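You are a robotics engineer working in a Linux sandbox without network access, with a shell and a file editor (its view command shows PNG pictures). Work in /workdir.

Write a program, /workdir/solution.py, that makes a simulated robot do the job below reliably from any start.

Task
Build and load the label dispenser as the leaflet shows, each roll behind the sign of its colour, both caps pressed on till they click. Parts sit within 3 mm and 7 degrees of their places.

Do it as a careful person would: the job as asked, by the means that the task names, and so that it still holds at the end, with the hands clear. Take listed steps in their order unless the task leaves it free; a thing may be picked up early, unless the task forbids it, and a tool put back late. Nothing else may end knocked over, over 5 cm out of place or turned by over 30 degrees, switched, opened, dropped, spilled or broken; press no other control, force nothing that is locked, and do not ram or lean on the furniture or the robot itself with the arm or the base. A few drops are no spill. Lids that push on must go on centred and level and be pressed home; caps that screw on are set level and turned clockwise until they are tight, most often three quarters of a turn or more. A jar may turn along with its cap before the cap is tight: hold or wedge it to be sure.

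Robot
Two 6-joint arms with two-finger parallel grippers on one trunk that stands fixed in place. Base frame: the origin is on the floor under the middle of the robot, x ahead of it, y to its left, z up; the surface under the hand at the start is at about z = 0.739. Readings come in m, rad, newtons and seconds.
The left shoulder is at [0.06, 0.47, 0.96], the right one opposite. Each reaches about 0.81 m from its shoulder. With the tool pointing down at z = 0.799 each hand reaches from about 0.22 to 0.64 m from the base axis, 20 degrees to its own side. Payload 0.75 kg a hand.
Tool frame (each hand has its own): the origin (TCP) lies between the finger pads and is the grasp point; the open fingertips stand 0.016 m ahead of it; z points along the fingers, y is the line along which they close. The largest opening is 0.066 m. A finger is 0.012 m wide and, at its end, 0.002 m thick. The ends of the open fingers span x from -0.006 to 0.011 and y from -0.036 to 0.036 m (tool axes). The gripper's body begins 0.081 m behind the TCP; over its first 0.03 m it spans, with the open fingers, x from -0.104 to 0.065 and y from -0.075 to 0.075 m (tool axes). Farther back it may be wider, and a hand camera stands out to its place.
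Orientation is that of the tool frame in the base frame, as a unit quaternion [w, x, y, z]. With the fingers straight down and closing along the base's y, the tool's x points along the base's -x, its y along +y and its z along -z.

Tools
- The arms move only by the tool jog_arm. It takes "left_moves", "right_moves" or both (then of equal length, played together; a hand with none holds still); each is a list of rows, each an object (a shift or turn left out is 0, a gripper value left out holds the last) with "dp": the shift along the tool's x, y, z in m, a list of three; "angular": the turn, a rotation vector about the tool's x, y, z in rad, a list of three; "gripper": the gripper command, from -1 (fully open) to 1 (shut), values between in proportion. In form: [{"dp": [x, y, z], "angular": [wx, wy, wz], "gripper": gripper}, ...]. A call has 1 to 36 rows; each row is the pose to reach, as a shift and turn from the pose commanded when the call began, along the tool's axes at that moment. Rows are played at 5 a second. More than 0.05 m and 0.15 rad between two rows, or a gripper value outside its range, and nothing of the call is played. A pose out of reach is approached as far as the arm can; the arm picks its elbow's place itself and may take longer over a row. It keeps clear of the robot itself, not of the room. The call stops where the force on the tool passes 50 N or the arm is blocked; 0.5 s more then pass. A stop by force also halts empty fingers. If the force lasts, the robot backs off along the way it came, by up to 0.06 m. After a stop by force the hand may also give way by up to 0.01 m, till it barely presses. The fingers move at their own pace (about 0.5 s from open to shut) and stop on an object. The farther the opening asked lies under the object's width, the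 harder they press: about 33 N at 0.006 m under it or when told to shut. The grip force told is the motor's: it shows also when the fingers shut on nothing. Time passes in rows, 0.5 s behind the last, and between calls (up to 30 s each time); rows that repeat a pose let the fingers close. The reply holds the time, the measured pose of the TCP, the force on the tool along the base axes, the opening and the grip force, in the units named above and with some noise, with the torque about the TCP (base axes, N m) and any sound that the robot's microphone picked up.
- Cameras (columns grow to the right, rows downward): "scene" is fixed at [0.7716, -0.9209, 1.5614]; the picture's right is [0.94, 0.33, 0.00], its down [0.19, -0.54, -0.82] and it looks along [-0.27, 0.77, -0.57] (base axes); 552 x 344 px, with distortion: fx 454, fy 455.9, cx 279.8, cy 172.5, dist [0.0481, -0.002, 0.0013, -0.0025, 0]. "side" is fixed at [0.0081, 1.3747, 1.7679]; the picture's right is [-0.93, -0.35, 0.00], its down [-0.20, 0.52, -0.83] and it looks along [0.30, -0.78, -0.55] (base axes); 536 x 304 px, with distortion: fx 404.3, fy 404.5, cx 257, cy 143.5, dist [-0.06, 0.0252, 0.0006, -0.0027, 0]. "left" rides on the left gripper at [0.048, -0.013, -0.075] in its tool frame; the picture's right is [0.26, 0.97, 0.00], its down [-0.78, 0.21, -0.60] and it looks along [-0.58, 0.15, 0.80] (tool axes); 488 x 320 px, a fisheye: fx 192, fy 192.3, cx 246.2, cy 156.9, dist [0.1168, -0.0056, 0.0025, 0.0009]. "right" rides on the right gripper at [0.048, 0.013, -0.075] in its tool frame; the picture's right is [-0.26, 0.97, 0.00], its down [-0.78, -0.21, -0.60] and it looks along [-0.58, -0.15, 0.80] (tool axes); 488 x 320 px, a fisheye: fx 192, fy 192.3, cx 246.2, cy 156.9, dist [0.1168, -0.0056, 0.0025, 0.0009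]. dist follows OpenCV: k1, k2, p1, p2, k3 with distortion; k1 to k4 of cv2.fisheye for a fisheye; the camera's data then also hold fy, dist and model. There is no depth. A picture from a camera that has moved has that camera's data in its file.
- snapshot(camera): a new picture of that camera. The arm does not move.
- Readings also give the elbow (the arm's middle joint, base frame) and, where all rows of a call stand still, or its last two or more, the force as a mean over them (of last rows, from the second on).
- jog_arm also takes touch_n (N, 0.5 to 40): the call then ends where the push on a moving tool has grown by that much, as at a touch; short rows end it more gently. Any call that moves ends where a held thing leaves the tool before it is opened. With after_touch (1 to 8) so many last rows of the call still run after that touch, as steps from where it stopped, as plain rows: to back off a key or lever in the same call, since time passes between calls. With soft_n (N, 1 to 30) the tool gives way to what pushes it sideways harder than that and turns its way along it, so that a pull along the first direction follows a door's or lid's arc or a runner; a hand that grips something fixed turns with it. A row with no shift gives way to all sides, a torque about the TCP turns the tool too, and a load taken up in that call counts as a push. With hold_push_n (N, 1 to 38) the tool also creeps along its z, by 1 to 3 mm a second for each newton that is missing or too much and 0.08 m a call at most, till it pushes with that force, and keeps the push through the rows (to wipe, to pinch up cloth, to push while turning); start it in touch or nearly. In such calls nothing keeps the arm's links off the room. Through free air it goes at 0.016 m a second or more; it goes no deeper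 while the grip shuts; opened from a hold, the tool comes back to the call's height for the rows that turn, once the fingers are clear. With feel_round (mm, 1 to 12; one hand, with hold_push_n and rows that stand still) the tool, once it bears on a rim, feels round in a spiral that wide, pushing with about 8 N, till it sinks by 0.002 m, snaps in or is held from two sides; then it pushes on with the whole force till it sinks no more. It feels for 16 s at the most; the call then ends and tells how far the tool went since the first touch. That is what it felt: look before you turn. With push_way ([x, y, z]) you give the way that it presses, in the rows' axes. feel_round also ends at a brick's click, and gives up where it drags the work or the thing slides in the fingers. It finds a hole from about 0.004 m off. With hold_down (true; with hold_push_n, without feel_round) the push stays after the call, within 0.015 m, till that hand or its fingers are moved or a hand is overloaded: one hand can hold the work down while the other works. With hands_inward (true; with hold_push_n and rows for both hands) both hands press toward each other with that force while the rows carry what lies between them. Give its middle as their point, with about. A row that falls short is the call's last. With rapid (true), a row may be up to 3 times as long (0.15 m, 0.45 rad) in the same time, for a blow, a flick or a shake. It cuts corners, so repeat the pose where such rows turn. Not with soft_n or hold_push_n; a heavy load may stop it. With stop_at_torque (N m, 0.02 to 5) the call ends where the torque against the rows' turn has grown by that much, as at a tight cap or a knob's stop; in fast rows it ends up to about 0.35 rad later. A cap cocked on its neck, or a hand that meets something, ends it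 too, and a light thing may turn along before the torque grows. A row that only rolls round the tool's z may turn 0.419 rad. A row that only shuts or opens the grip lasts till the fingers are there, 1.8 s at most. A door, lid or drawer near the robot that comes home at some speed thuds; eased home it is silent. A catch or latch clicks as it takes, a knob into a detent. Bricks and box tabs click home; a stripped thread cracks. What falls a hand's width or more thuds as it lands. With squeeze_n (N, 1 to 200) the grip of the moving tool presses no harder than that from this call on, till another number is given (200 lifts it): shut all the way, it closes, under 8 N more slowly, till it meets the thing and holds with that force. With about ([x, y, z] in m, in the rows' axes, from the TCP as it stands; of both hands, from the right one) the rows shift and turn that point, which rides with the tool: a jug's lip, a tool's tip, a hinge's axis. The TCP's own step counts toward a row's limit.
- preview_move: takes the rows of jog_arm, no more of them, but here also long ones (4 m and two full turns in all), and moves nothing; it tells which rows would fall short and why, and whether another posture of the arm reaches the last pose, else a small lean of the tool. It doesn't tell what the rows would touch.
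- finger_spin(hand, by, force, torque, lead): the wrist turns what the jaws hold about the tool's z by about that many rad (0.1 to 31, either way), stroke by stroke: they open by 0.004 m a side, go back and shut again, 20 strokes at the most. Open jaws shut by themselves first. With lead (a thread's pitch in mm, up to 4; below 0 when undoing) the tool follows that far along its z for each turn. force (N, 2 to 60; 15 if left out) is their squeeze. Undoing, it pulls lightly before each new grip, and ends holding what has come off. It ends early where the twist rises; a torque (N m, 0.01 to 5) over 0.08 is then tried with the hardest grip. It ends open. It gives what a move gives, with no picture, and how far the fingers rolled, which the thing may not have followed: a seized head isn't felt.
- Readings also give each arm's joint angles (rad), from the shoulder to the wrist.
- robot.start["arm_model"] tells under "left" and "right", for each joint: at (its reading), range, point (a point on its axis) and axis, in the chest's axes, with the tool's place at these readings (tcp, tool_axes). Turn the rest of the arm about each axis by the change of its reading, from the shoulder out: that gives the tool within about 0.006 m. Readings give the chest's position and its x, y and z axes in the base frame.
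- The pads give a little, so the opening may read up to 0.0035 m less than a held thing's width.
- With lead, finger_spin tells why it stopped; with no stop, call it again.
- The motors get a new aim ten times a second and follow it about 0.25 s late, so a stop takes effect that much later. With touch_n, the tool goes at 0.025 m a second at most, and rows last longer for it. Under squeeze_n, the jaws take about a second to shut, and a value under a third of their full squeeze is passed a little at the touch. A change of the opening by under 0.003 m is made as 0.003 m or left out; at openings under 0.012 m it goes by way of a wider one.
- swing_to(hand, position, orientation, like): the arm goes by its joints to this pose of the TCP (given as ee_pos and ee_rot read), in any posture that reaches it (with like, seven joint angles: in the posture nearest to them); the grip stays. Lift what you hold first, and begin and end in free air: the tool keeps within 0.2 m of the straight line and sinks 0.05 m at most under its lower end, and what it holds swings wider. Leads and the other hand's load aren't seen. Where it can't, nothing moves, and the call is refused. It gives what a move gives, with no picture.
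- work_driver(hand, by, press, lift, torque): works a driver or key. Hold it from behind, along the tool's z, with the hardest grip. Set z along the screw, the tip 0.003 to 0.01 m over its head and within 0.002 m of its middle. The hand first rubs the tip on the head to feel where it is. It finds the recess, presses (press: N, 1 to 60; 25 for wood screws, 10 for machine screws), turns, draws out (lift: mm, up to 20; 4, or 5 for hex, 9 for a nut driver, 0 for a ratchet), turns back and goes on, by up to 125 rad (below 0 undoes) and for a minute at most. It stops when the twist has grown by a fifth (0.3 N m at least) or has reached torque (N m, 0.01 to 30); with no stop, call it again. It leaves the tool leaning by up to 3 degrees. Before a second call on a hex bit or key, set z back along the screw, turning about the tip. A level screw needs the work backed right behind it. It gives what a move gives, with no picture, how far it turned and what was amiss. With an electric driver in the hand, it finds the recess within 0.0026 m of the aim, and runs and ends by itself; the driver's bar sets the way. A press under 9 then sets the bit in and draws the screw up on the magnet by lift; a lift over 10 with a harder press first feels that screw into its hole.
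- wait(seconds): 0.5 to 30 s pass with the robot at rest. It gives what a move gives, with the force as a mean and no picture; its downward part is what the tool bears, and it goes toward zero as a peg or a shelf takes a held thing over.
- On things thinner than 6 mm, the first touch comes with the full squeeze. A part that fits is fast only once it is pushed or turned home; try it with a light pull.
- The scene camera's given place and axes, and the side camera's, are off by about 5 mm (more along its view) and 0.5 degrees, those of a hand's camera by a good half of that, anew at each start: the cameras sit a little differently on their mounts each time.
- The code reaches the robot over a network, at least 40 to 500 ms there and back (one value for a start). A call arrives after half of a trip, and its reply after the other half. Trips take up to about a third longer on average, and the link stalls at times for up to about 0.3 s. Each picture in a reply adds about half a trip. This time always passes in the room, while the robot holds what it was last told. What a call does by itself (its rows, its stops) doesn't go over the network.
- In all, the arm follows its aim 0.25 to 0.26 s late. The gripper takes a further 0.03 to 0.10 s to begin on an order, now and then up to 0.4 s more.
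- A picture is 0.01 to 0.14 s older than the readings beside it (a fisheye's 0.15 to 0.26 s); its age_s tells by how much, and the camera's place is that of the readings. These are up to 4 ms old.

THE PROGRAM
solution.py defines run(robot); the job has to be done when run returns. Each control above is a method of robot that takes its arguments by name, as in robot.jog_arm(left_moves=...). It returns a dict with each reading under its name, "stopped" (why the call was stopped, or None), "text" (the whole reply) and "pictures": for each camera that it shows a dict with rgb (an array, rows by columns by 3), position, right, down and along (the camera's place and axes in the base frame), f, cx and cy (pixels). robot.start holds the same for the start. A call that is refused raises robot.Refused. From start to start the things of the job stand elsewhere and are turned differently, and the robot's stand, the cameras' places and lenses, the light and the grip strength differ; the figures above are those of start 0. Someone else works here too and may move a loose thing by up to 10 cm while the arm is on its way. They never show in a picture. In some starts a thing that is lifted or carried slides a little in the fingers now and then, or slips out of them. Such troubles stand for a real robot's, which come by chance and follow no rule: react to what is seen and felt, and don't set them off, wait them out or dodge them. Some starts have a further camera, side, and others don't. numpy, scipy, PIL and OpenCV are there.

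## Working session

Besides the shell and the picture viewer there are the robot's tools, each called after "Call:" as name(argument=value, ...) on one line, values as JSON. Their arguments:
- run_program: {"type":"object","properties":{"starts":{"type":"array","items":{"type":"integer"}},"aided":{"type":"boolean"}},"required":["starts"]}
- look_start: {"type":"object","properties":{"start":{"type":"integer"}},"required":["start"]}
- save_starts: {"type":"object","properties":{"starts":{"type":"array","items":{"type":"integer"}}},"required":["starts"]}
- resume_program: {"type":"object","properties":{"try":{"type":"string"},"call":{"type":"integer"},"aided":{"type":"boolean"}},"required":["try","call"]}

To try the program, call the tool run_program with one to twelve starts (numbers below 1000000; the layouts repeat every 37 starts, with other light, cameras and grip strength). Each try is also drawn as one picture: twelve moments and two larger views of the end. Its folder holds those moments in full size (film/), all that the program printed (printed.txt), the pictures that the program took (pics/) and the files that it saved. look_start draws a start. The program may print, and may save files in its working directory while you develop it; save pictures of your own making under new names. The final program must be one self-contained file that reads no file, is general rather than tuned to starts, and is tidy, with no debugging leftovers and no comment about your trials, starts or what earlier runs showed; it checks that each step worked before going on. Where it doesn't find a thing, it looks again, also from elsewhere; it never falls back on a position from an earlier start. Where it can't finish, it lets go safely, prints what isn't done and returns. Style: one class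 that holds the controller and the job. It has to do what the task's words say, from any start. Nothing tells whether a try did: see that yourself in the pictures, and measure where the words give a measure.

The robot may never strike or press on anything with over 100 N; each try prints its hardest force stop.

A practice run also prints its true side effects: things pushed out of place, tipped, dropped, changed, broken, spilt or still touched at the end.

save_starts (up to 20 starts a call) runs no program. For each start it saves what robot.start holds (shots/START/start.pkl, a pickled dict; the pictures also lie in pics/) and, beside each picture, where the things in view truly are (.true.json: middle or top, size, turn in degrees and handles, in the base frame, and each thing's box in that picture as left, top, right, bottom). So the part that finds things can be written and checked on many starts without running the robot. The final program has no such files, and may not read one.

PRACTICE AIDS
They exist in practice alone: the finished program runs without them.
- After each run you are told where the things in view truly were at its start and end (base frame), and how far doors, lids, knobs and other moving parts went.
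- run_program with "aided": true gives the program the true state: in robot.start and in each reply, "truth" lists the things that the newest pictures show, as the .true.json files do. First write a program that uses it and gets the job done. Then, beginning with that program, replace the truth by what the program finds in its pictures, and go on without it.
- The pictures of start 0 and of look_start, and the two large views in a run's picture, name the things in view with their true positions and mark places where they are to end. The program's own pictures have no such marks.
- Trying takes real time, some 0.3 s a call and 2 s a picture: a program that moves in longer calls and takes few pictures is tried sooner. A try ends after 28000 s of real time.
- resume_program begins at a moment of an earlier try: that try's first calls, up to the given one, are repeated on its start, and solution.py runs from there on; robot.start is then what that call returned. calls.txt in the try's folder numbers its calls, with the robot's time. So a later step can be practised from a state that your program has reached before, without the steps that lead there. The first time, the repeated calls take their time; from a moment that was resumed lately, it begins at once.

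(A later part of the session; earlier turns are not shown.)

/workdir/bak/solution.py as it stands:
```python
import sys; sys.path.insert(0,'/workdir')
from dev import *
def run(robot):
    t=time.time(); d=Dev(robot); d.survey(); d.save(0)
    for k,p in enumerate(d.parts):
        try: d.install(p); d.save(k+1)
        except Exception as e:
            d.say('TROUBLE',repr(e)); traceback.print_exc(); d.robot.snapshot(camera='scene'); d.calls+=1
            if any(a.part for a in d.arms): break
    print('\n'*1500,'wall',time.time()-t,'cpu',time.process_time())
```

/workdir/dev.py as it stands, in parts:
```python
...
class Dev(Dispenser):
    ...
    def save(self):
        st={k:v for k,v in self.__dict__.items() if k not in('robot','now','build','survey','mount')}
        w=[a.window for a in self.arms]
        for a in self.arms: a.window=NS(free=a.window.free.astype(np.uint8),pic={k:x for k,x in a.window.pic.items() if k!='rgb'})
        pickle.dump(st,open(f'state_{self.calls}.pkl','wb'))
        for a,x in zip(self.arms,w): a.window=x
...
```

Call:
run_program(starts=[3013,3014,3015,3016,3017,3018,3019,3020,3021,3022,3023,3024])

```text
start 3013: the program ran to its end; ended at 1371 s after 580 calls; force stops 0; side effects: none; picture: runs/044_start3013/film.png
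truly, at the start (base frame, m): divider plate middle [0.449, 0.281, 0.787], turned -83.0 degrees; divider plate middle [0.454, 0.236, 0.787], turned -83.0 degrees; divider plate middle [0.459, 0.192, 0.787], turned -83.0 degrees; divider plate middle [0.464, 0.147, 0.787], turned -83.0 degrees; roller middle [0.285, 0.194, 0.776], turned -83.0 degrees; roller middle [0.34, 0.2, 0.776], turned -83.0 degrees; sticker roll middle [0.525, -0.297, 0.795], turned 86.0 degrees; lane sign middle [0.431, -0.393, 0.777], turned -83.0 degrees; sticker roll middle [0.536, -0.391, 0.794], turned -83.0 degrees; lane sign middle [0.414, -0.244, 0.777], turned -83.0 degrees; sticker roll middle [0.517, -0.222, 0.794], turned -83.0 degrees; lane sign middle [0.422, -0.319, 0.777], turned -83.0 degrees; guide bar middle [0.307, -0.065, 0.774], turned -83.0 degrees; push cap middle [0.335, -0.263, 0.769], turned -83.0 degrees; push cap middle [0.343, -0.333, 0.769], turned -83.0 degrees; dispenser kit board middle [0.412, -0.053, 0.762], turned -83.0 degrees
truly, at the end (base frame, m): divider plate middle [0.465, 0.044, 0.793], turned -83.0 degrees; divider plate middle [0.472, -0.016, 0.793], turned -83.0 degrees; divider plate middle [0.479, -0.075, 0.793], turned 97.0 degrees; divider plate middle [0.486, -0.135, 0.793], turned 97.0 degrees; roller middle [0.502, -0.043, 0.811], turned -83.0 degrees; roller middle [0.449, -0.049, 0.811], turned -83.0 degrees; sticker roll middle [0.468, 0.015, 0.841], turned 97.0 degrees; lane sign middle [0.381, 0.004, 0.808], turned -83.0 degrees; sticker roll middle [0.475, -0.045, 0.841], turned -83.0 degrees; lane sign middle [0.388, -0.056, 0.808], turned -83.0 degrees; sticker roll middle [0.482, -0.105, 0.841], turned -83.0 degrees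; lane sign middle [0.396, -0.114, 0.808], turned -84.0 degrees; guide bar middle [0.388, -0.055, 0.794], turned -83.0 degrees; push cap middle [0.377, 0.042, 0.809], turned 40.0 degrees; push cap middle [0.399, -0.153, 0.809], turned -23.0 degrees; red t-shirt middle [0.623, 0.483, 0.784], its own corners (two of the hem, then the upper outer ends) [[0.555, 0.482, 0.753], [0.616, 0.482, 0.753], [0.667, 0.398, 0.755], [0.559, 0.538, 0.753]], the middle of its top edge [0.727, 0.471, 0.753], 19% lying open
The dispenser is built and loaded.

start 3014: the program ran to its end; ended at 1514 s after 630 calls; force stops 0; side effects: none; picture: runs/044_start3014/film.png
truly, at the start (base frame, m): divider plate middle [0.469, 0.293, 0.784], turned -86.0 degrees; divider plate middle [0.472, 0.248, 0.784], turned -86.0 degrees; divider plate middle [0.476, 0.204, 0.784], turned -86.0 degrees; divider plate middle [0.479, 0.159, 0.784], turned -86.0 degrees; roller middle [0.301, 0.213, 0.772], turned -86.0 degrees; roller middle [0.357, 0.217, 0.772], turned -86.0 degrees; sticker roll middle [0.522, -0.297, 0.791], turned -86.0 degrees; lane sign middle [0.423, -0.379, 0.774], turned -86.0 degrees; sticker roll middle [0.529, -0.382, 0.791], turned -86.0 degrees; lane sign middle [0.412, -0.23, 0.774], turned -86.0 degrees; sticker roll middle [0.516, -0.212, 0.791], turned -86.0 degrees; lane sign middle [0.418, -0.305, 0.774], turned -86.0 degrees; guide bar middle [0.313, -0.047, 0.77], turned -86.0 degrees; push cap middle [0.348, -0.225, 0.765], turned 79.0 degrees; push cap middle [0.338, -0.315, 0.765], turned -86.0 degrees; dispenser kit board middle [0.418, -0.039, 0.758], turned -86.0 degrees
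truly, at the end (base frame, m): divider plate middle [0.476, 0.055, 0.79], turned -86.0 degrees; divider plate middle [0.48, -0.004, 0.79], turned -86.0 degrees; divider plate middle [0.484, -0.064, 0.79], turned 94.0 degrees; divider plate middle [0.489, -0.124, 0.79], turned 94.0 degrees; roller middle [0.509, -0.033, 0.807], turned -86.0 degrees; roller middle [0.456, -0.035, 0.807], turned -86.0 degrees; sticker roll middle [0.478, 0.025, 0.838], turned -86.0 degrees; lane sign middle [0.389, 0.019, 0.805], turned -86.0 degrees; sticker roll middle [0.482, -0.033, 0.838], turned -86.0 degrees; lane sign middle [0.394, -0.041, 0.805], turned -86.0 degrees; sticker roll middle [0.487, -0.095, 0.838], turned -86.0 degrees; lane sign middle [0.399, -0.101, 0.805], turned -86.0 degrees; guide bar middle [0.394, -0.041, 0.79], turned -86.0 degrees; push cap middle [0.387, 0.057, 0.806], turned 56.0 degrees; push cap middle [0.401, -0.138, 0.806], turned 94.0 degrees; red t-shirt middle [0.651, 0.488, 0.781], its own corners (two of the hem, then the upper outer ends) [[0.584, 0.49, 0.75], [0.645, 0.488, 0.75], [0.692, 0.401, 0.752], [0.59, 0.546, 0.749]], the middle of its top edge [0.755, 0.472, 0.75], 19% lying open
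The dispenser is built and loaded.

start 3015: the program ran to its end; ended at 1733 s after 659 calls; force stops 0; side effects: none; picture: runs/044_start3015/film.png
truly, at the start (base frame, m): divider plate middle [0.608, 0.239, 0.772], turned -94.0 degrees; divider plate middle [0.605, 0.194, 0.772], turned -94.0 degrees; divider plate middle [0.602, 0.149, 0.772], turned -94.0 degrees; divider plate middle [0.599, 0.104, 0.772], turned -94.0 degrees; roller middle [0.431, 0.184, 0.76], turned -94.0 degrees; roller middle [0.487, 0.18, 0.76], turned -94.0 degrees; sticker roll middle [0.577, -0.353, 0.779], turned -94.0 degrees; lane sign middle [0.467, -0.42, 0.762], turned -94.0 degrees; sticker roll middle [0.572, -0.437, 0.779], turned -94.0 degrees; lane sign middle [0.478, -0.271, 0.762], turned -94.0 degrees; sticker roll middle [0.583, -0.268, 0.779], turned -94.0 degrees; lane sign middle [0.473, -0.345, 0.762], turned -94.0 degrees; guide bar middle [0.406, -0.075, 0.758], turned -94.0 degrees; push cap middle [0.397, -0.275, 0.753], turned -94.0 degrees; push cap middle [0.392, -0.345, 0.753], turned -94.0 degrees; dispenser kit board middle [0.511, -0.082, 0.746], turned -94.0 degrees
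truly, at the end (base frame, m): divider plate middle [0.581, 0.003, 0.778], turned -94.0 degrees; divider plate middle [0.577, -0.057, 0.778], turned 86.0 degrees; divider plate middle [0.573, -0.117, 0.778], turned 86.0 degrees; divider plate middle [0.569, -0.176, 0.778], turned 86.0 degrees; roller middle [0.601, -0.088, 0.795], turned -94.0 degrees; roller middle [0.548, -0.085, 0.795], turned -94.0 degrees; sticker roll middle [0.579, -0.026, 0.826], turned -94.0 degrees; lane sign middle [0.492, -0.02, 0.793], turned -94.0 degrees; sticker roll middle [0.575, -0.087, 0.826], turned -94.0 degrees; lane sign middle [0.488, -0.081, 0.793], turned -94.0 degrees; sticker roll middle [0.571, -0.146, 0.826], turned -94.0 degrees; lane sign middle [0.483, -0.14, 0.793], turned -94.0 degrees; guide bar middle [0.487, -0.08, 0.778], turned -94.0 degrees; push cap middle [0.494, 0.017, 0.793], turned 27.0 degrees; push cap middle [0.48, -0.179, 0.793], turned -35.0 degrees
The dispenser is built and loaded.

start 3016: the program ran to its end; ended at 1712 s after 674 calls; force stops 0; side effects: none; picture: runs/044_start3016/film.png
truly, at the start (base frame, m): divider plate middle [0.629, 0.262, 0.777], turned -94.0 degrees; divider plate middle [0.625, 0.217, 0.777], turned -94.0 degrees; divider plate middle [0.622, 0.172, 0.777], turned -94.0 degrees; divider plate middle [0.619, 0.128, 0.777], turned -94.0 degrees; roller middle [0.451, 0.208, 0.765], turned -94.0 degrees; roller middle [0.507, 0.204, 0.765], turned -94.0 degrees; sticker roll middle [0.594, -0.329, 0.784], turned -94.0 degrees; lane sign middle [0.484, -0.396, 0.767], turned -94.0 degrees; sticker roll middle [0.588, -0.414, 0.784], turned -94.0 degrees; lane sign middle [0.495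, -0.247, 0.767], turned -94.0 degrees; sticker roll middle [0.6, -0.245, 0.784], turned -94.0 degrees; lane sign middle [0.489, -0.322, 0.767], turned -94.0 degrees; guide bar middle [0.425, -0.051, 0.763], turned -94.0 degrees; push cap middle [0.414, -0.251, 0.758], turned -94.0 degrees; push cap middle [0.409, -0.32, 0.758], turned -94.0 degrees; dispenser kit board middle [0.529, -0.059, 0.751], turned -94.0 degrees
truly, at the end (base frame, m): divider plate middle [0.599, 0.026, 0.783], turned -94.0 degrees; divider plate middle [0.595, -0.034, 0.783], turned 86.0 degrees; divider plate middle [0.59, -0.094, 0.783], turned 86.0 degrees; divider plate middle [0.586, -0.153, 0.783], turned 86.0 degrees; roller middle [0.619, -0.064, 0.8], turned -94.0 degrees; roller middle [0.566, -0.062, 0.8], turned -94.0 degrees; sticker roll middle [0.597, -0.003, 0.831], turned -94.0 degrees; lane sign middle [0.511, 0.004, 0.798], turned -94.0 degrees; sticker roll middle [0.593, -0.064, 0.831], turned -94.0 degrees; lane sign middle [0.506, -0.056, 0.798], turned -95.0 degrees; sticker roll middle [0.588, -0.123, 0.831], turned -94.0 degrees; lane sign middle [0.502, -0.116, 0.798], turned -94.0 degrees; guide bar middle [0.506, -0.057, 0.783], turned -94.0 degrees; push cap middle [0.513, 0.041, 0.798], turned -125.0 degrees; push cap middle [0.498, -0.155, 0.798], turned 70.0 degrees
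The dispenser is built and loaded.

start 3017: the program ran to its end; ended at 1474 s after 594 calls; force stops 0; side effects: none; picture: runs/044_start3017/film.png
truly, at the start (base frame, m): divider plate middle [0.496, 0.318, 0.788], turned -85.0 degrees; divider plate middle [0.5, 0.273, 0.788], turned -85.0 degrees; divider plate middle [0.503, 0.228, 0.788], turned -85.0 degrees; divider plate middle [0.507, 0.183, 0.788], turned -85.0 degrees; roller middle [0.329, 0.237, 0.777], turned -85.0 degrees; roller middle [0.385, 0.241, 0.777], turned -85.0 degrees; sticker roll middle [0.553, -0.272, 0.795], turned -85.0 degrees; lane sign middle [0.455, -0.355, 0.778], turned -85.0 degrees; sticker roll middle [0.56, -0.357, 0.795], turned -85.0 degrees; lane sign middle [0.443, -0.206, 0.778], turned -85.0 degrees; sticker roll middle [0.547, -0.187, 0.795], turned -85.0 degrees; lane sign middle [0.449, -0.28, 0.778], turned -85.0 degrees; guide bar middle [0.343, -0.023, 0.775], turned -85.0 degrees; push cap middle [0.364, -0.222, 0.77], turned -85.0 degrees; push cap middle [0.369, -0.292, 0.77], turned -85.0 degrees; dispenser kit board middle [0.447, -0.015, 0.763], turned -85.0 degrees
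truly, at the end (base frame, m): divider plate middle [0.505, 0.08, 0.794], turned -85.0 degrees; divider plate middle [0.509, 0.02, 0.794], turned -85.0 degrees; divider plate middle [0.514, -0.039, 0.794], turned 95.0 degrees; divider plate middle [0.518, -0.099, 0.794], turned 95.0 degrees; roller middle [0.538, -0.007, 0.812], turned -86.0 degrees; roller middle [0.485, -0.012, 0.812], turned -86.0 degrees; sticker roll middle [0.507, 0.052, 0.842], turned -86.0 degrees; lane sign middle [0.42, 0.044, 0.809], turned -86.0 degrees; sticker roll middle [0.511, -0.009, 0.842], turned -86.0 degrees; lane sign middle [0.425, -0.015, 0.809], turned -85.0 degrees; sticker roll middle [0.516, -0.069, 0.842], turned -86.0 degrees; lane sign middle [0.429, -0.075, 0.809], turned -86.0 degrees; guide bar middle [0.424, -0.016, 0.795], turned -85.0 degrees; push cap middle [0.416, 0.081, 0.81], turned -145.0 degrees; push cap middle [0.432, -0.114, 0.81], turned -63.0 degrees; red t-shirt middle [0.677, 0.514, 0.786], its own corners (two of the hem, then the upper outer ends) [[0.609, 0.515, 0.754], [0.67, 0.513, 0.754], [0.718, 0.427, 0.756], [0.615, 0.571, 0.754]], the middle of its top edge [0.781, 0.499, 0.754], 19% lying open
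The dispenser is built and loaded.

start 3018: the program ran to its end; ended at 1224 s after 556 calls; force stops 0; side effects: none; picture: runs/044_start3018/film.png
truly, at the start (base frame, m): divider plate middle [0.492, 0.351, 0.789], turned -92.0 degrees; divider plate middle [0.491, 0.307, 0.789], turned -92.0 degrees; divider plate middle [0.49, 0.262, 0.789], turned -92.0 degrees; divider plate middle [0.488, 0.217, 0.789], turned -92.0 degrees; roller middle [0.317, 0.289, 0.777], turned -92.0 degrees; roller middle [0.373, 0.287, 0.777], turned -92.0 degrees; sticker roll middle [0.485, -0.241, 0.796], turned -92.0 degrees; lane sign middle [0.378, -0.313, 0.779], turned -92.0 degrees; sticker roll middle [0.483, -0.326, 0.796], turned -92.0 degrees; lane sign middle [0.382, -0.163, 0.779], turned -92.0 degrees; sticker roll middle [0.488, -0.156, 0.796], turned -92.0 degrees; lane sign middle [0.38, -0.238, 0.779], turned -92.0 degrees; guide bar middle [0.303, 0.029, 0.775], turned -92.0 degrees; push cap middle [0.302, -0.171, 0.77], turned -92.0 degrees; push cap middle [0.3, -0.241, 0.77], turned -92.0 degrees; dispenser base middle [0.448, 0.025, 0.786], turned -92.0 degrees
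truly, at the end (base frame, m): divider plate middle [0.475, 0.115, 0.795], turned -92.0 degrees; divider plate middle [0.473, 0.054, 0.795], turned -92.0 degrees; divider plate middle [0.471, -0.006, 0.795], turned -92.0 degrees; divider plate middle [0.469, -0.065, 0.795], turned -92.0 degrees; roller middle [0.499, 0.023, 0.812], turned -92.0 degrees; roller middle [0.445, 0.025, 0.812], turned -92.0 degrees; sticker roll middle [0.474, 0.085, 0.843], turned -92.0 degrees; lane sign middle [0.385, 0.087, 0.81], turned -92.0 degrees; sticker roll middle [0.472, 0.025, 0.843], turned -92.0 degrees; lane sign middle [0.383, 0.027, 0.81], turned -92.0 degrees; sticker roll middle [0.47, -0.034, 0.843], turned -92.0 degrees; lane sign middle [0.382, -0.033, 0.81], turned -92.0 degrees; guide bar middle [0.384, 0.028, 0.795], turned -92.0 degrees; push cap middle [0.387, 0.125, 0.81], turned 43.0 degrees; push cap middle [0.381, -0.071, 0.81], turned -107.0 degrees
The dispenser is built and loaded.

start 3019: the program ran to its end; ended at 1643 s after 607 calls; force stops 0; side effects: none; picture: runs/044_start3019/film.png
truly, at the start (base frame, m): divider plate middle [0.457, 0.416, 0.77], turned -83.0 degrees; divider plate middle [0.463, 0.371, 0.77], turned -83.0 degrees; divider plate middle [0.468, 0.327, 0.77], turned -83.0 degrees; divider plate middle [0.473, 0.282, 0.77], turned -83.0 degrees; roller middle [0.293, 0.328, 0.758], turned -83.0 degrees; roller middle [0.349, 0.335, 0.758], turned -83.0 degrees; sticker roll middle [0.538, -0.171, 0.777], turned -83.0 degrees; lane sign middle [0.442, -0.258, 0.76], turned -83.0 degrees; sticker roll middle [0.548, -0.255, 0.777], turned -83.0 degrees; lane sign middle [0.424, -0.109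, 0.76], turned -83.0 degrees; sticker roll middle [0.528, -0.087, 0.777], turned -83.0 degrees; lane sign middle [0.433, -0.184, 0.76], turned -83.0 degrees; guide bar middle [0.317, 0.069, 0.757], turned -83.0 degrees; push cap middle [0.346, -0.129, 0.752], turned -83.0 degrees; push cap middle [0.355, -0.198, 0.752], turned -83.0 degrees; dispenser base middle [0.461, 0.087, 0.767], turned -83.0 degrees
truly, at the end (base frame, m): divider plate middle [0.475, 0.179, 0.776], turned -83.0 degrees; divider plate middle [0.482, 0.119, 0.776], turned 97.0 degrees; divider plate middle [0.489, 0.06, 0.776], turned -83.0 degrees; divider plate middle [0.496, 0.0, 0.776], turned -83.0 degrees; roller middle [0.512, 0.093, 0.793], turned -83.0 degrees; roller middle [0.459, 0.086, 0.793], turned -83.0 degrees; sticker roll middle [0.478, 0.149, 0.824], turned -83.0 degrees; lane sign middle [0.391, 0.14, 0.791], turned -83.0 degrees; sticker roll middle [0.485, 0.09, 0.824], turned -83.0 degrees; lane sign middle [0.398, 0.08, 0.791], turned -83.0 degrees; sticker roll middle [0.492, 0.03, 0.824], turned -83.0 degrees; lane sign middle [0.405, 0.02, 0.791], turned -83.0 degrees; guide bar middle [0.398, 0.08, 0.777], turned -83.0 degrees; push cap middle [0.386, 0.176, 0.792], turned 156.0 degrees; push cap middle [0.41, -0.018, 0.792], turned -157.0 degrees; red t-shirt middle [0.631, 0.619, 0.767], its own corners (two of the hem, then the upper outer ends) [[0.563, 0.617, 0.736], [0.624, 0.618, 0.736], [0.675, 0.534, 0.738], [0.567, 0.674, 0.736]], the middle of its top edge [0.735, 0.608, 0.736], 19% lying open
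The dispenser is built and loaded.

start 3020: the program ran to its end; ended at 1354 s after 559 calls; force stops 0; side effects: none; picture: runs/044_start3020/film.png
truly, at the start (base frame, m): divider plate middle [0.457, 0.418, 0.786], turned -88.0 degrees; divider plate middle [0.459, 0.373, 0.786], turned -88.0 degrees; divider plate middle [0.46, 0.328, 0.786], turned -88.0 degrees; divider plate middle [0.462, 0.284, 0.786], turned -88.0 degrees; roller middle [0.287, 0.343, 0.775], turned -88.0 degrees; roller middle [0.343, 0.346, 0.775], turned -88.0 degrees; sticker roll middle [0.492, -0.173, 0.794], turned -88.0 degrees; lane sign middle [0.39, -0.253, 0.776], turned -88.0 degrees; sticker roll middle [0.496, -0.258, 0.794], turned -88.0 degrees; lane sign middle [0.384, -0.103, 0.776], turned -88.0 degrees; sticker roll middle [0.488, -0.088, 0.794], turned -88.0 degrees; lane sign middle [0.387, -0.178, 0.776], turned -88.0 degrees; guide bar middle [0.291, 0.083, 0.773], turned -88.0 degrees; push cap middle [0.304, -0.116, 0.768], turned -88.0 degrees; push cap middle [0.308, -0.186, 0.768], turned -88.0 degrees; dispenser base middle [0.436, 0.09, 0.783], turned -88.0 degrees
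truly, at the end (base frame, m): divider plate middle [0.455, 0.181, 0.792], turned -87.0 degrees; divider plate middle [0.458, 0.121, 0.792], turned -88.0 degrees; divider plate middle [0.461, 0.061, 0.792], turned -87.0 degrees; divider plate middle [0.463, 0.0, 0.792], turned -87.0 degrees; roller middle [0.486, 0.092, 0.81], turned -87.0 degrees; roller middle [0.433, 0.091, 0.81], turned -87.0 degrees; sticker roll middle [0.457, 0.152, 0.84], turned -87.0 degrees; lane sign middle [0.37, 0.147, 0.807], turned -88.0 degrees; sticker roll middle [0.46, 0.091, 0.841], turned -87.0 degrees; lane sign middle [0.373, 0.088, 0.807], turned -88.0 degrees; sticker roll middle [0.462, 0.032, 0.84], turned -87.0 degrees; lane sign middle [0.375, 0.027, 0.807], turned -87.0 degrees; guide bar middle [0.373, 0.088, 0.793], turned -88.0 degrees; push cap middle [0.368, 0.185, 0.808], turned 96.0 degrees; push cap middle [0.376, -0.011, 0.808], turned 90.0 degrees; dispenser kit board middle [0.396, 0.088, 0.761], turned -88.0 degrees
The dispenser is built and loaded.

start 3021: the simulator could not run this start; take another

start 3022: the program ran to its end; ended at 1509 s after 575 calls; force stops 0; side effects: none; picture: runs/044_start3022/film.png
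truly, at the start (base frame, m): divider plate middle [0.469, 0.329, 0.776], turned -88.0 degrees; divider plate middle [0.47, 0.284, 0.776], turned -88.0 degrees; divider plate middle [0.472, 0.239, 0.776], turned -88.0 degrees; divider plate middle [0.473, 0.194, 0.776], turned -88.0 degrees; roller middle [0.298, 0.256, 0.764], turned -88.0 degrees; roller middle [0.354, 0.258, 0.764], turned -88.0 degrees; sticker roll middle [0.498, -0.263, 0.783], turned -88.0 degrees; lane sign middle [0.395, -0.341, 0.766], turned -88.0 degrees; sticker roll middle [0.501, -0.348, 0.783], turned -88.0 degrees; lane sign middle [0.391, -0.191, 0.766], turned -88.0 degrees; sticker roll middle [0.495, -0.178, 0.783], turned -88.0 degrees; lane sign middle [0.393, -0.266, 0.766], turned -88.0 degrees; guide bar middle [0.299, -0.004, 0.762], turned -88.0 degrees; push cap middle [0.311, -0.204, 0.757], turned -88.0 degrees; push cap middle [0.313, -0.274, 0.757], turned -88.0 degrees; dispenser kit board middle [0.404, -0.001, 0.75], turned -88.0 degrees
truly, at the end (base frame, m): divider plate middle [0.466, 0.091, 0.782], turned -88.0 degrees; divider plate middle [0.468, 0.031, 0.782], turned -88.0 degrees; divider plate middle [0.47, -0.029, 0.782], turned -88.0 degrees; divider plate middle [0.472, -0.089, 0.782], turned 92.0 degrees; roller middle [0.495, 0.002, 0.799], turned -88.0 degrees; roller middle [0.442, 0.001, 0.799], turned -88.0 degrees; sticker roll middle [0.467, 0.062, 0.83], turned -88.0 degrees; lane sign middle [0.379, 0.059, 0.797], turned -88.0 degrees; sticker roll middle [0.469, 0.002, 0.83], turned -88.0 degrees; lane sign middle [0.382, 0.0, 0.797], turned -88.0 degrees; sticker roll middle [0.471, -0.058, 0.83], turned -88.0 degrees; lane sign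 middle [0.384, -0.06, 0.797], turned -88.0 degrees; guide bar middle [0.381, -0.001, 0.782], turned -88.0 degrees; push cap middle [0.377, 0.097, 0.798], turned 46.0 degrees; push cap middle [0.384, -0.099, 0.798], turned -87.0 degrees; red t-shirt middle [0.659, 0.516, 0.773], its own corners (two of the hem, then the upper outer ends) [[0.591, 0.521, 0.742], [0.653, 0.516, 0.742], [0.696, 0.427, 0.744], [0.6, 0.576, 0.741]], the middle of its top edge [0.762, 0.496, 0.742], 19% lying open
The dispenser is built and loaded.

start 3023: the program ran to its end; ended at 1522 s after 617 calls; force stops 0; side effects: none; picture: runs/044_start3023/film.png
truly, at the start (base frame, m): divider plate middle [0.56, 0.163, 0.773], turned -97.0 degrees; divider plate middle [0.555, 0.118, 0.773], turned -97.0 degrees; divider plate middle [0.549, 0.074, 0.773], turned -97.0 degrees; divider plate middle [0.544, 0.029, 0.773], turned -97.0 degrees; roller middle [0.38, 0.117, 0.761], turned -97.0 degrees; roller middle [0.436, 0.11, 0.761], turned -97.0 degrees; sticker roll middle [0.499, -0.426, 0.78], turned -97.0 degrees; lane sign middle [0.386, -0.488, 0.763], turned -97.0 degrees; sticker roll middle [0.489, -0.511, 0.78], turned -97.0 degrees; lane sign middle [0.404, -0.339, 0.763], turned -97.0 degrees; sticker roll middle [0.509, -0.342, 0.78], turned -97.0 degrees; lane sign middle [0.395, -0.414, 0.763], turned -97.0 degrees; guide bar middle [0.342, -0.14, 0.759], turned -97.0 degrees; push cap middle [0.332, -0.328, 0.754], turned 92.0 degrees; push cap middle [0.315, -0.409, 0.754], turned -97.0 degrees; dispenser kit board middle [0.446, -0.153, 0.747], turned -97.0 degrees
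truly, at the end (base frame, m): divider plate middle [0.521, -0.071, 0.779], turned 83.0 degrees; divider plate middle [0.514, -0.131, 0.779], turned 83.0 degrees; divider plate middle [0.507, -0.19, 0.779], turned 83.0 degrees; divider plate middle [0.499, -0.25, 0.779], turned 83.0 degrees; roller middle [0.537, -0.164, 0.796], turned -97.0 degrees; roller middle [0.484, -0.157, 0.796], turned -97.0 degrees; sticker roll middle [0.517, -0.101, 0.827], turned -97.0 degrees; lane sign middle [0.429, -0.091, 0.794], turned -97.0 degrees; sticker roll middle [0.51, -0.16, 0.826], turned -97.0 degrees; lane sign middle [0.422, -0.15, 0.794], turned -97.0 degrees; sticker roll middle [0.503, -0.219, 0.827], turned -97.0 degrees; lane sign middle [0.416, -0.209, 0.794], turned -97.0 degrees; guide bar middle [0.423, -0.15, 0.779], turned -97.0 degrees; push cap middle [0.434, -0.053, 0.794], turned -90.0 degrees; push cap middle [0.411, -0.247, 0.794], turned -83.0 degrees; dispenser base middle [0.486, -0.158, 0.77], turned -97.0 degrees
The dispenser is built and loaded.

start 3024: the program ran to its end; ended at 1592 s after 611 calls; force stops 0; side effects: none; picture: runs/044_start3024/film.png
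truly, at the start (base frame, m): divider plate middle [0.598, 0.333, 0.775], turned -87.0 degrees; divider plate middle [0.6, 0.288, 0.775], turned -87.0 degrees; divider plate middle [0.602, 0.243, 0.775], turned -87.0 degrees; divider plate middle [0.604, 0.199, 0.775], turned -87.0 degrees; roller middle [0.428, 0.258, 0.763], turned -87.0 degrees; roller middle [0.484, 0.26, 0.763], turned -87.0 degrees; sticker roll middle [0.636, -0.258, 0.782], turned -87.0 degrees; lane sign middle [0.534, -0.338, 0.765], turned -87.0 degrees; sticker roll middle [0.64, -0.343, 0.782], turned -87.0 degrees; lane sign middle [0.527, -0.188, 0.765], turned -87.0 degrees; sticker roll middle [0.632, -0.173, 0.782], turned -87.0 degrees; lane sign middle [0.531, -0.263, 0.765], turned -87.0 degrees; guide bar middle [0.433, -0.002, 0.761], turned -87.0 degrees; push cap middle [0.448, -0.202, 0.756], turned -87.0 degrees; push cap middle [0.451, -0.272, 0.756], turned -87.0 degrees; dispenser kit board middle [0.538, 0.003, 0.749], turned -87.0 degrees
truly, at the end (base frame, m): divider plate middle [0.598, 0.095, 0.781], turned -87.0 degrees; divider plate middle [0.601, 0.036, 0.781], turned -87.0 degrees; divider plate middle [0.604, -0.024, 0.781], turned 92.0 degrees; divider plate middle [0.606, -0.084, 0.781], turned 92.0 degrees; roller middle [0.629, 0.007, 0.798], turned -88.0 degrees; roller middle [0.576, 0.004, 0.798], turned -88.0 degrees; sticker roll middle [0.6, 0.066, 0.829], turned -88.0 degrees; lane sign middle [0.512, 0.061, 0.796], turned -88.0 degrees; sticker roll middle [0.602, 0.005, 0.829], turned -88.0 degrees; lane sign middle [0.515, 0.003, 0.796], turned -88.0 degrees; sticker roll middle [0.605, -0.054, 0.829], turned -88.0 degrees; lane sign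 middle [0.517, -0.058, 0.796], turned -87.0 degrees; guide bar middle [0.514, 0.002, 0.781], turned -88.0 degrees; push cap middle [0.51, 0.099, 0.796], turned 35.0 degrees; push cap middle [0.519, -0.096, 0.796], turned 61.0 degrees
The dispenser is built and loaded.
```

```bash
cd /workdir && md5sum solution.py && wc -l solution.py && ls runs | tail -15 && ls runs/044_start3024 && cat runs/044_start3024/printed.txt && head -30 runs/044_start3024/calls.txt
```

```text
4ad30237ba63e3b284fba5ea4517bb53  solution.py
1632 solution.py
043_start2122
043_start2123
043_start2124
044_start3013
044_start3014
044_start3015
044_start3016
044_start3017
044_start3018
044_start3019
044_start3020
044_start3021
044_start3022
044_start3023
044_start3024
calls.txt
film
film.png
pics
printed.txt
solution.py
The dispenser is built and loaded.
1 2.6 s swing_to
2 7.8 s jog_arm
3 8.8 s swing_to
4 13.6 s jog_arm
5 19.1 s jog_arm
6 19.4 s snapshot
7 24.6 s jog_arm
8 24.8 s snapshot
9 32.0 s jog_arm
10 32.2 s snapshot
11 37.9 s jog_arm
12 43.4 s jog_arm
13 43.6 s snapshot
14 49.1 s jog_arm
15 49.4 s snapshot
16 55.9 s jog_arm
17 56.1 s snapshot
18 62.4 s jog_arm
19 72.4 s jog_arm
20 76.0 s jog_arm
21 76.2 s snapshot
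22 78.0 s jog_arm
23 78.2 s snapshot
24 80.4 s jog_arm
25 81.7 s jog_arm
26 85.2 s jog_arm
27 85.5 s snapshot
28 98.7 s jog_arm
29 106.6 s jog_arm
30 109.9 s jog_arm
```

View /workdir/runs/044_start3024/film.png

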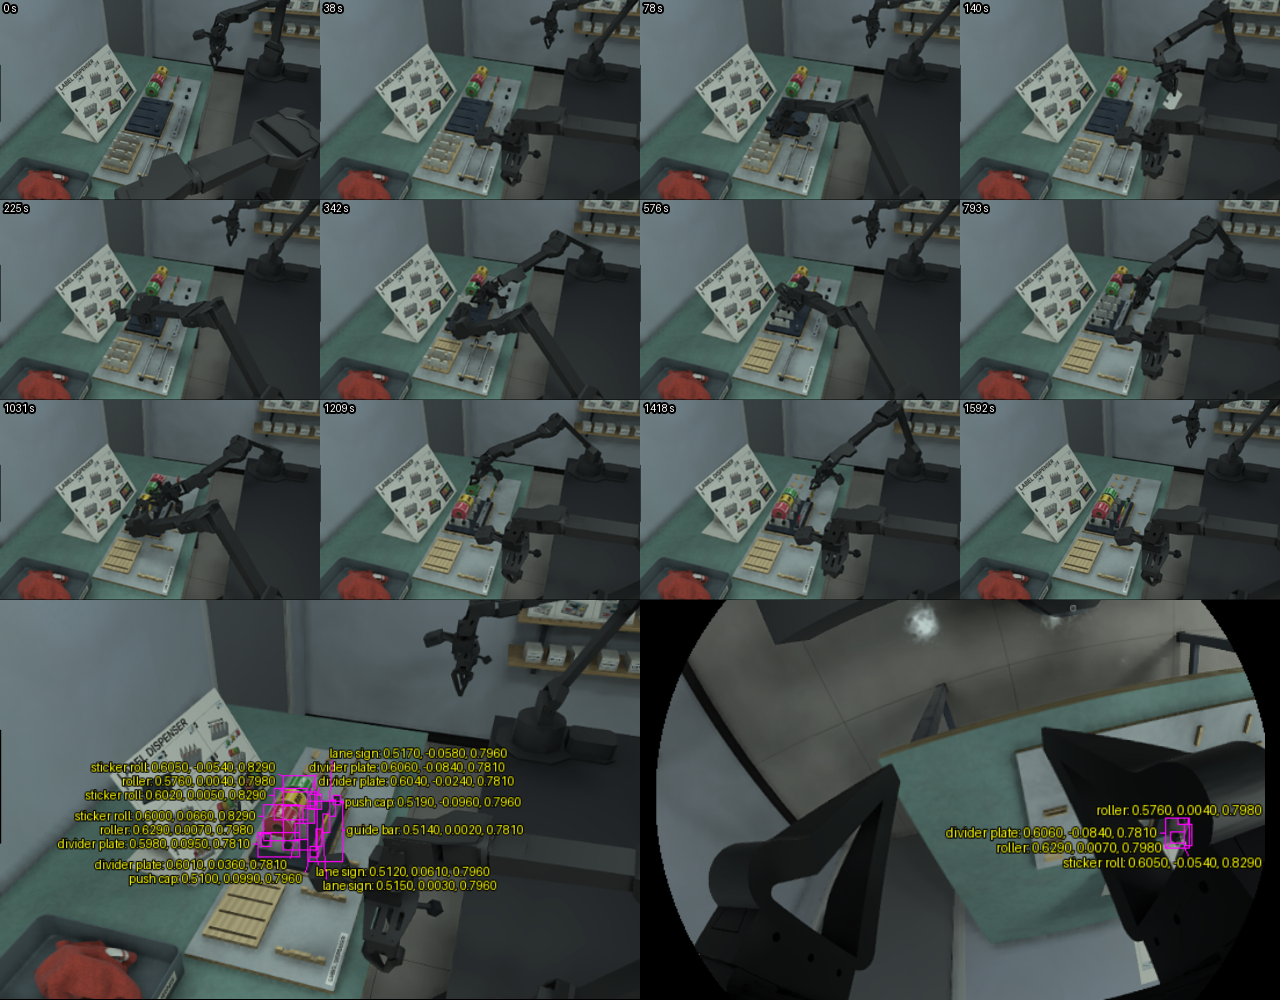

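```bash
cd /workdir && for d in runs/044_*; do echo "$d calls=$(wc -l < $d/calls.txt 2>/dev/null) last=$(tail -1 $d/calls.txt 2>/dev/null) :: $(cat $d/printed.txt 2>/dev/null | tr '\n' '|')"; done; ls runs/044_start3024/film; grep -n "print(" solution.py
```

```text
runs/044_start3013 calls=580 last=580 1370.7 s jog_arm :: The dispenser is built and loaded.|
runs/044_start3014 calls=630 last=630 1514.0 s jog_arm :: The dispenser is built and loaded.|
runs/044_start3015 calls=659 last=659 1732.4 s jog_arm :: The dispenser is built and loaded.|
runs/044_start3016 calls=674 last=674 1712.3 s jog_arm :: The dispenser is built and loaded.|
runs/044_start3017 calls=594 last=594 1474.3 s jog_arm :: The dispenser is built and loaded.|
runs/044_start3018 calls=556 last=556 1224.1 s jog_arm :: The dispenser is built and loaded.|
runs/044_start3019 calls=607 last=607 1643.2 s jog_arm :: The dispenser is built and loaded.|
runs/044_start3020 calls=559 last=559 1354.2 s jog_arm :: The dispenser is built and loaded.|
runs/044_start3021 calls= last= :: 
runs/044_start3022 calls=575 last=575 1508.6 s jog_arm :: The dispenser is built and loaded.|
runs/044_start3023 calls=617 last=617 1521.7 s jog_arm :: The dispenser is built and loaded.|
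runs/044_start3024 calls=611 last=611 1591.8 s jog_arm :: The dispenser is built and loaded.|
00_0s.png
01_38s.png
02_78s.png
03_140s.png
04_225s.png
05_342s.png
06_576s.png
07_793s.png
08_1031s.png
09_1209s.png
10_1418s.png
11_1592s.png
1622:        print('Not done: ' + ', '.join(missing) + '.' if missing else 'The dispenser is built and loaded.')
1628:            print(f'Given up: {setback}.')bash: runs/044_start3021/calls.txt: No such file or directory
```

```bash
cd /workdir && for d in runs/044_start3013 runs/044_start3024; do ls $d/pics | wc -l; ls $d/pics | tail -8; done; python3 -c "
from PIL import Image
print(Image.open('runs/044_start3024/film/11_1592s.png').size)"; sed -n 1480,1632p solution.py
```

```text
384
625_left.json
625_left.png
626_right.json
626_right.png
629_left.json
629_left.png
633_right.json
633_right.png
394
656_left.json
656_left.png
657_right.json
657_right.png
660_left.json
660_left.png
666_right.json
666_right.png
(640, 400)
                if 'roll' in part.name:
                    self.centre(arm, goal())
                self.release(arm)
                return True
            self.line(arm, pose((0, 0, goal()[2, 3] + depth + 12 - part.pose[2, 3])) @ self.tool(arm), pace=4)
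        raise RuntimeError(f'the {part.name} does not go in')

    def check(self, views, part, seat):
        """Finds from views how a part lies at its seat."""
        snug = self.fit(views, part, seat, seat, part.kind.play, 8)
        loose = self.fit(views, part, seat, seat, [2, 3, 4, 0.04, 0.04, 0.03], 14)
        part.strayed = loose.match > snug.match + 0.15
        part.lost = max(snug.match, loose.match - 0.15) < 0.45
        self.shift(part, (loose if part.strayed else snug).pose)

    def placed(self, part, slack):
        """Whether a part is down in its place; one that can slide along the dispenser may be off by slack."""
        shift, turn = self.misfit(part, self.target(part))
        limits = (4, slack if 'roll' in part.name else 4, 3.5)
        return not part.lost and not part.holder and (np.abs(shift) < limits).all() and np.linalg.norm(turn) < 0.1

    # ------------------------------------------------------------ the whole job
    def postpone(self, part):
        """Lets a divider that still stands take the turn of a fallen one, which it may hem in; tells whether one did."""
        for twin in self.parts if part.kind is DIVIDER and self.fallen(part) else ():
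            if twin.kind is DIVIDER and not self.fallen(twin) and not twin.done:
                part.pose, part.home, twin.pose, twin.home = twin.pose, twin.home, part.pose, part.home
                part.lost, twin.lost, twin.steady = True, True, False
                return True
        return False

    def advance(self, part):
        """Takes the next step with a part: picks it up, hands it over, or sets it down and checks how it sits."""
        plan = self.route(part)
        if plan.cost == np.inf:
            raise RuntimeError(f'no hand can bring the {part.name} to its place')
        arm = plan.arm
        self.park(self.other(arm))
        if not part.holder:
            self.take(arm, part, plan.grasp, plan.width)
        elif plan.taker:
            self.travel(arm, plan.meeting @ plan.grasp)
            self.sight_held([self.look(arm)], arm)
            self.take(plan.taker, part, plan.second, plan.second_width)
        elif self.put(arm, plan):
            self.check(self.look_twice(arm), part, self.things[plan.anchor].pose @ plan.place)

    def recover(self, part):
        """Draws empty hands back after a setback; the part has to be found anew."""
        part.lost, part.steady = True, False
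        if not part.holder:
            floor = self.target(part)[2, 3] if np.abs(part.pose[:2, 3] - (40, 0)).max() < 110 else part.home[2, 3]
            part.pose = pose((0, 0, min(floor - part.pose[2, 3], 0))) @ part.pose
        for arm in self.arms:
            if not arm.part and self.gap(arm, arm.q, gripper(round(self.width(arm))).points, self.bodies(), 20.0) < 20:
                self.line(arm, self.backed(self.tool(arm), 45, part), pace=8, learn=False)

    def mount(self, part):
        """Works on a part until it is in its place and, if it is a cap, has clicked."""
        self.heard, setbacks, upset = '', 0, False
        for step in range(24):
            unknown = [other for other in [part] + self.neighbours(part) if other.lost]
            try:
                if upset:
                    upset = False
                    self.recover(part)
                elif part.lost and part.holder:
                    self.examine(part.holder)
                elif unknown:
                    self.search(unknown[0])
                elif self.placed(part, 1.8 if step < 6 else 2.6) and (
                        part.kind is not CAP or 'snap' in self.heard or self.press(part) or self.press(part)):
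                    part.done, part.steady = True, part.kind is DIVIDER or part.kind is BAR
                    return
                elif not self.postpone(part):
                    self.advance(part)
            except (RuntimeError, self.robot.Refused):
                setbacks, upset = setbacks + 1, True
                if setbacks > 5:
                    raise
        raise RuntimeError(f'the {part.name} does not stay in its place')

    def inspect(self, parts, slack):
        """Looks parts over, from more sides while any seems amiss; returns those, which count as not done."""
        views = []
        for arms in (self.arms, self.arms[::-1]):
            for arm in arms:
                views = self.scan(arm, apply(self.things['base'].pose, (-10, 0, 60)), (60, 110), views, 0.7)
            for part in parts:
                self.check(views, part, self.target(part))
            parts = [part for part in parts if not self.placed(part, slack)]
            if not parts:
                break
        for part in parts:
            part.done = part.steady = False
        return parts

    def review(self, parts, slack):
        """Makes sure that mounted parts are still in place, and sets rolls and signs right that are not."""
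        for _ in range(3):
            amiss = self.inspect(parts, slack)
            if not amiss or not all(part.name.endswith(('roll', 'sign')) for part in amiss):
                return
            for part in amiss:
                self.mount(part)

    def set_aside(self, arm):
        """Sets the held part down on a free spot of the board, or else where it is."""
        part, options = arm.part, []
        P = apply(part.pose, surface(part.solids, 6))
        foot = np.r_[P.mean(0)[:2], P[:, 2].min()]
        spots = [pose(np.r_[x, y, z] - foot) @ part.pose for x, y, z in product(range(-120, 121, 15), range(-360, 361, 20), (2, 18))]
        for where in spots:
            T = where @ inv(part.hold)
            cost = awkwardness(self.solve(arm, T, np.inf)) + where[2, 3] + np.linalg.norm(where[:3, 3] - part.home[:3, 3]) / 30
            points = np.r_[apply(where @ inv(part.pose), P), apply(T, gripper(round(self.width(arm) + 8)).points)]
            if cost < min(options, default=[np.inf])[0] and clearance(points, self.obstacles(part)) > 1:
                options = [(cost, T)]
        for _, T in options:
            self.park(self.other(arm))
            self.travel(arm, pose((0, 0, 60)) @ T)
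            self.line(arm, T, pace=6)
        self.release(arm)

    def build(self):
        self.survey()
        rolls = [part for part in self.parts if part.name.endswith('roll')]
        for part in self.parts:
            self.mount(part)
            if part is rolls[-1]:
                self.review(rolls, 2.0)
        self.review(self.parts, 2.8)

    def work(self):
        """Does the job, leaves the hands empty and clear, and tells what is not done."""
        self.attempt(self.build)
        for arm in self.arms:
            if arm.part:
                self.attempt(self.set_aside, arm)
        for arm in self.arms:
            self.attempt(self.park, arm)
        missing = [part.name for part in self.parts if not part.done]
        print('Not done: ' + ', '.join(missing) + '.' if missing else 'The dispenser is built and loaded.')

    def attempt(self, step, *arguments):
        try:
            step(*arguments)
        except (RuntimeError, self.robot.Refused) as setback:
            print(f'Given up: {setback}.')


def run(robot):
    Dispenser(robot).work()
```

```bash
cd /workdir && mkdir -p /tmp/m && python3 - <<'E'
import glob,os
from PIL import Image, ImageDraw
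ds=[d for d in sorted(glob.glob('runs/044_*')) if os.path.exists(d+'/calls.txt')]
W,H=488,320
M=Image.new('RGB',(W*4,H*3))
for i,d in enumerate(ds):
    ps=sorted(glob.glob(d+'/pics/*.png'))
    im=Image.open(ps[-1]).convert('RGB')
    ImageDraw.Draw(im).text((4,4),d[-4:]+' '+os.path.basename(ps[-1]),fill=(255,255,0))
    M.paste(im,((i%4)*W,(i//4)*H))
M.save('/tmp/m/end.png')
E
```

```text
(no output)
```

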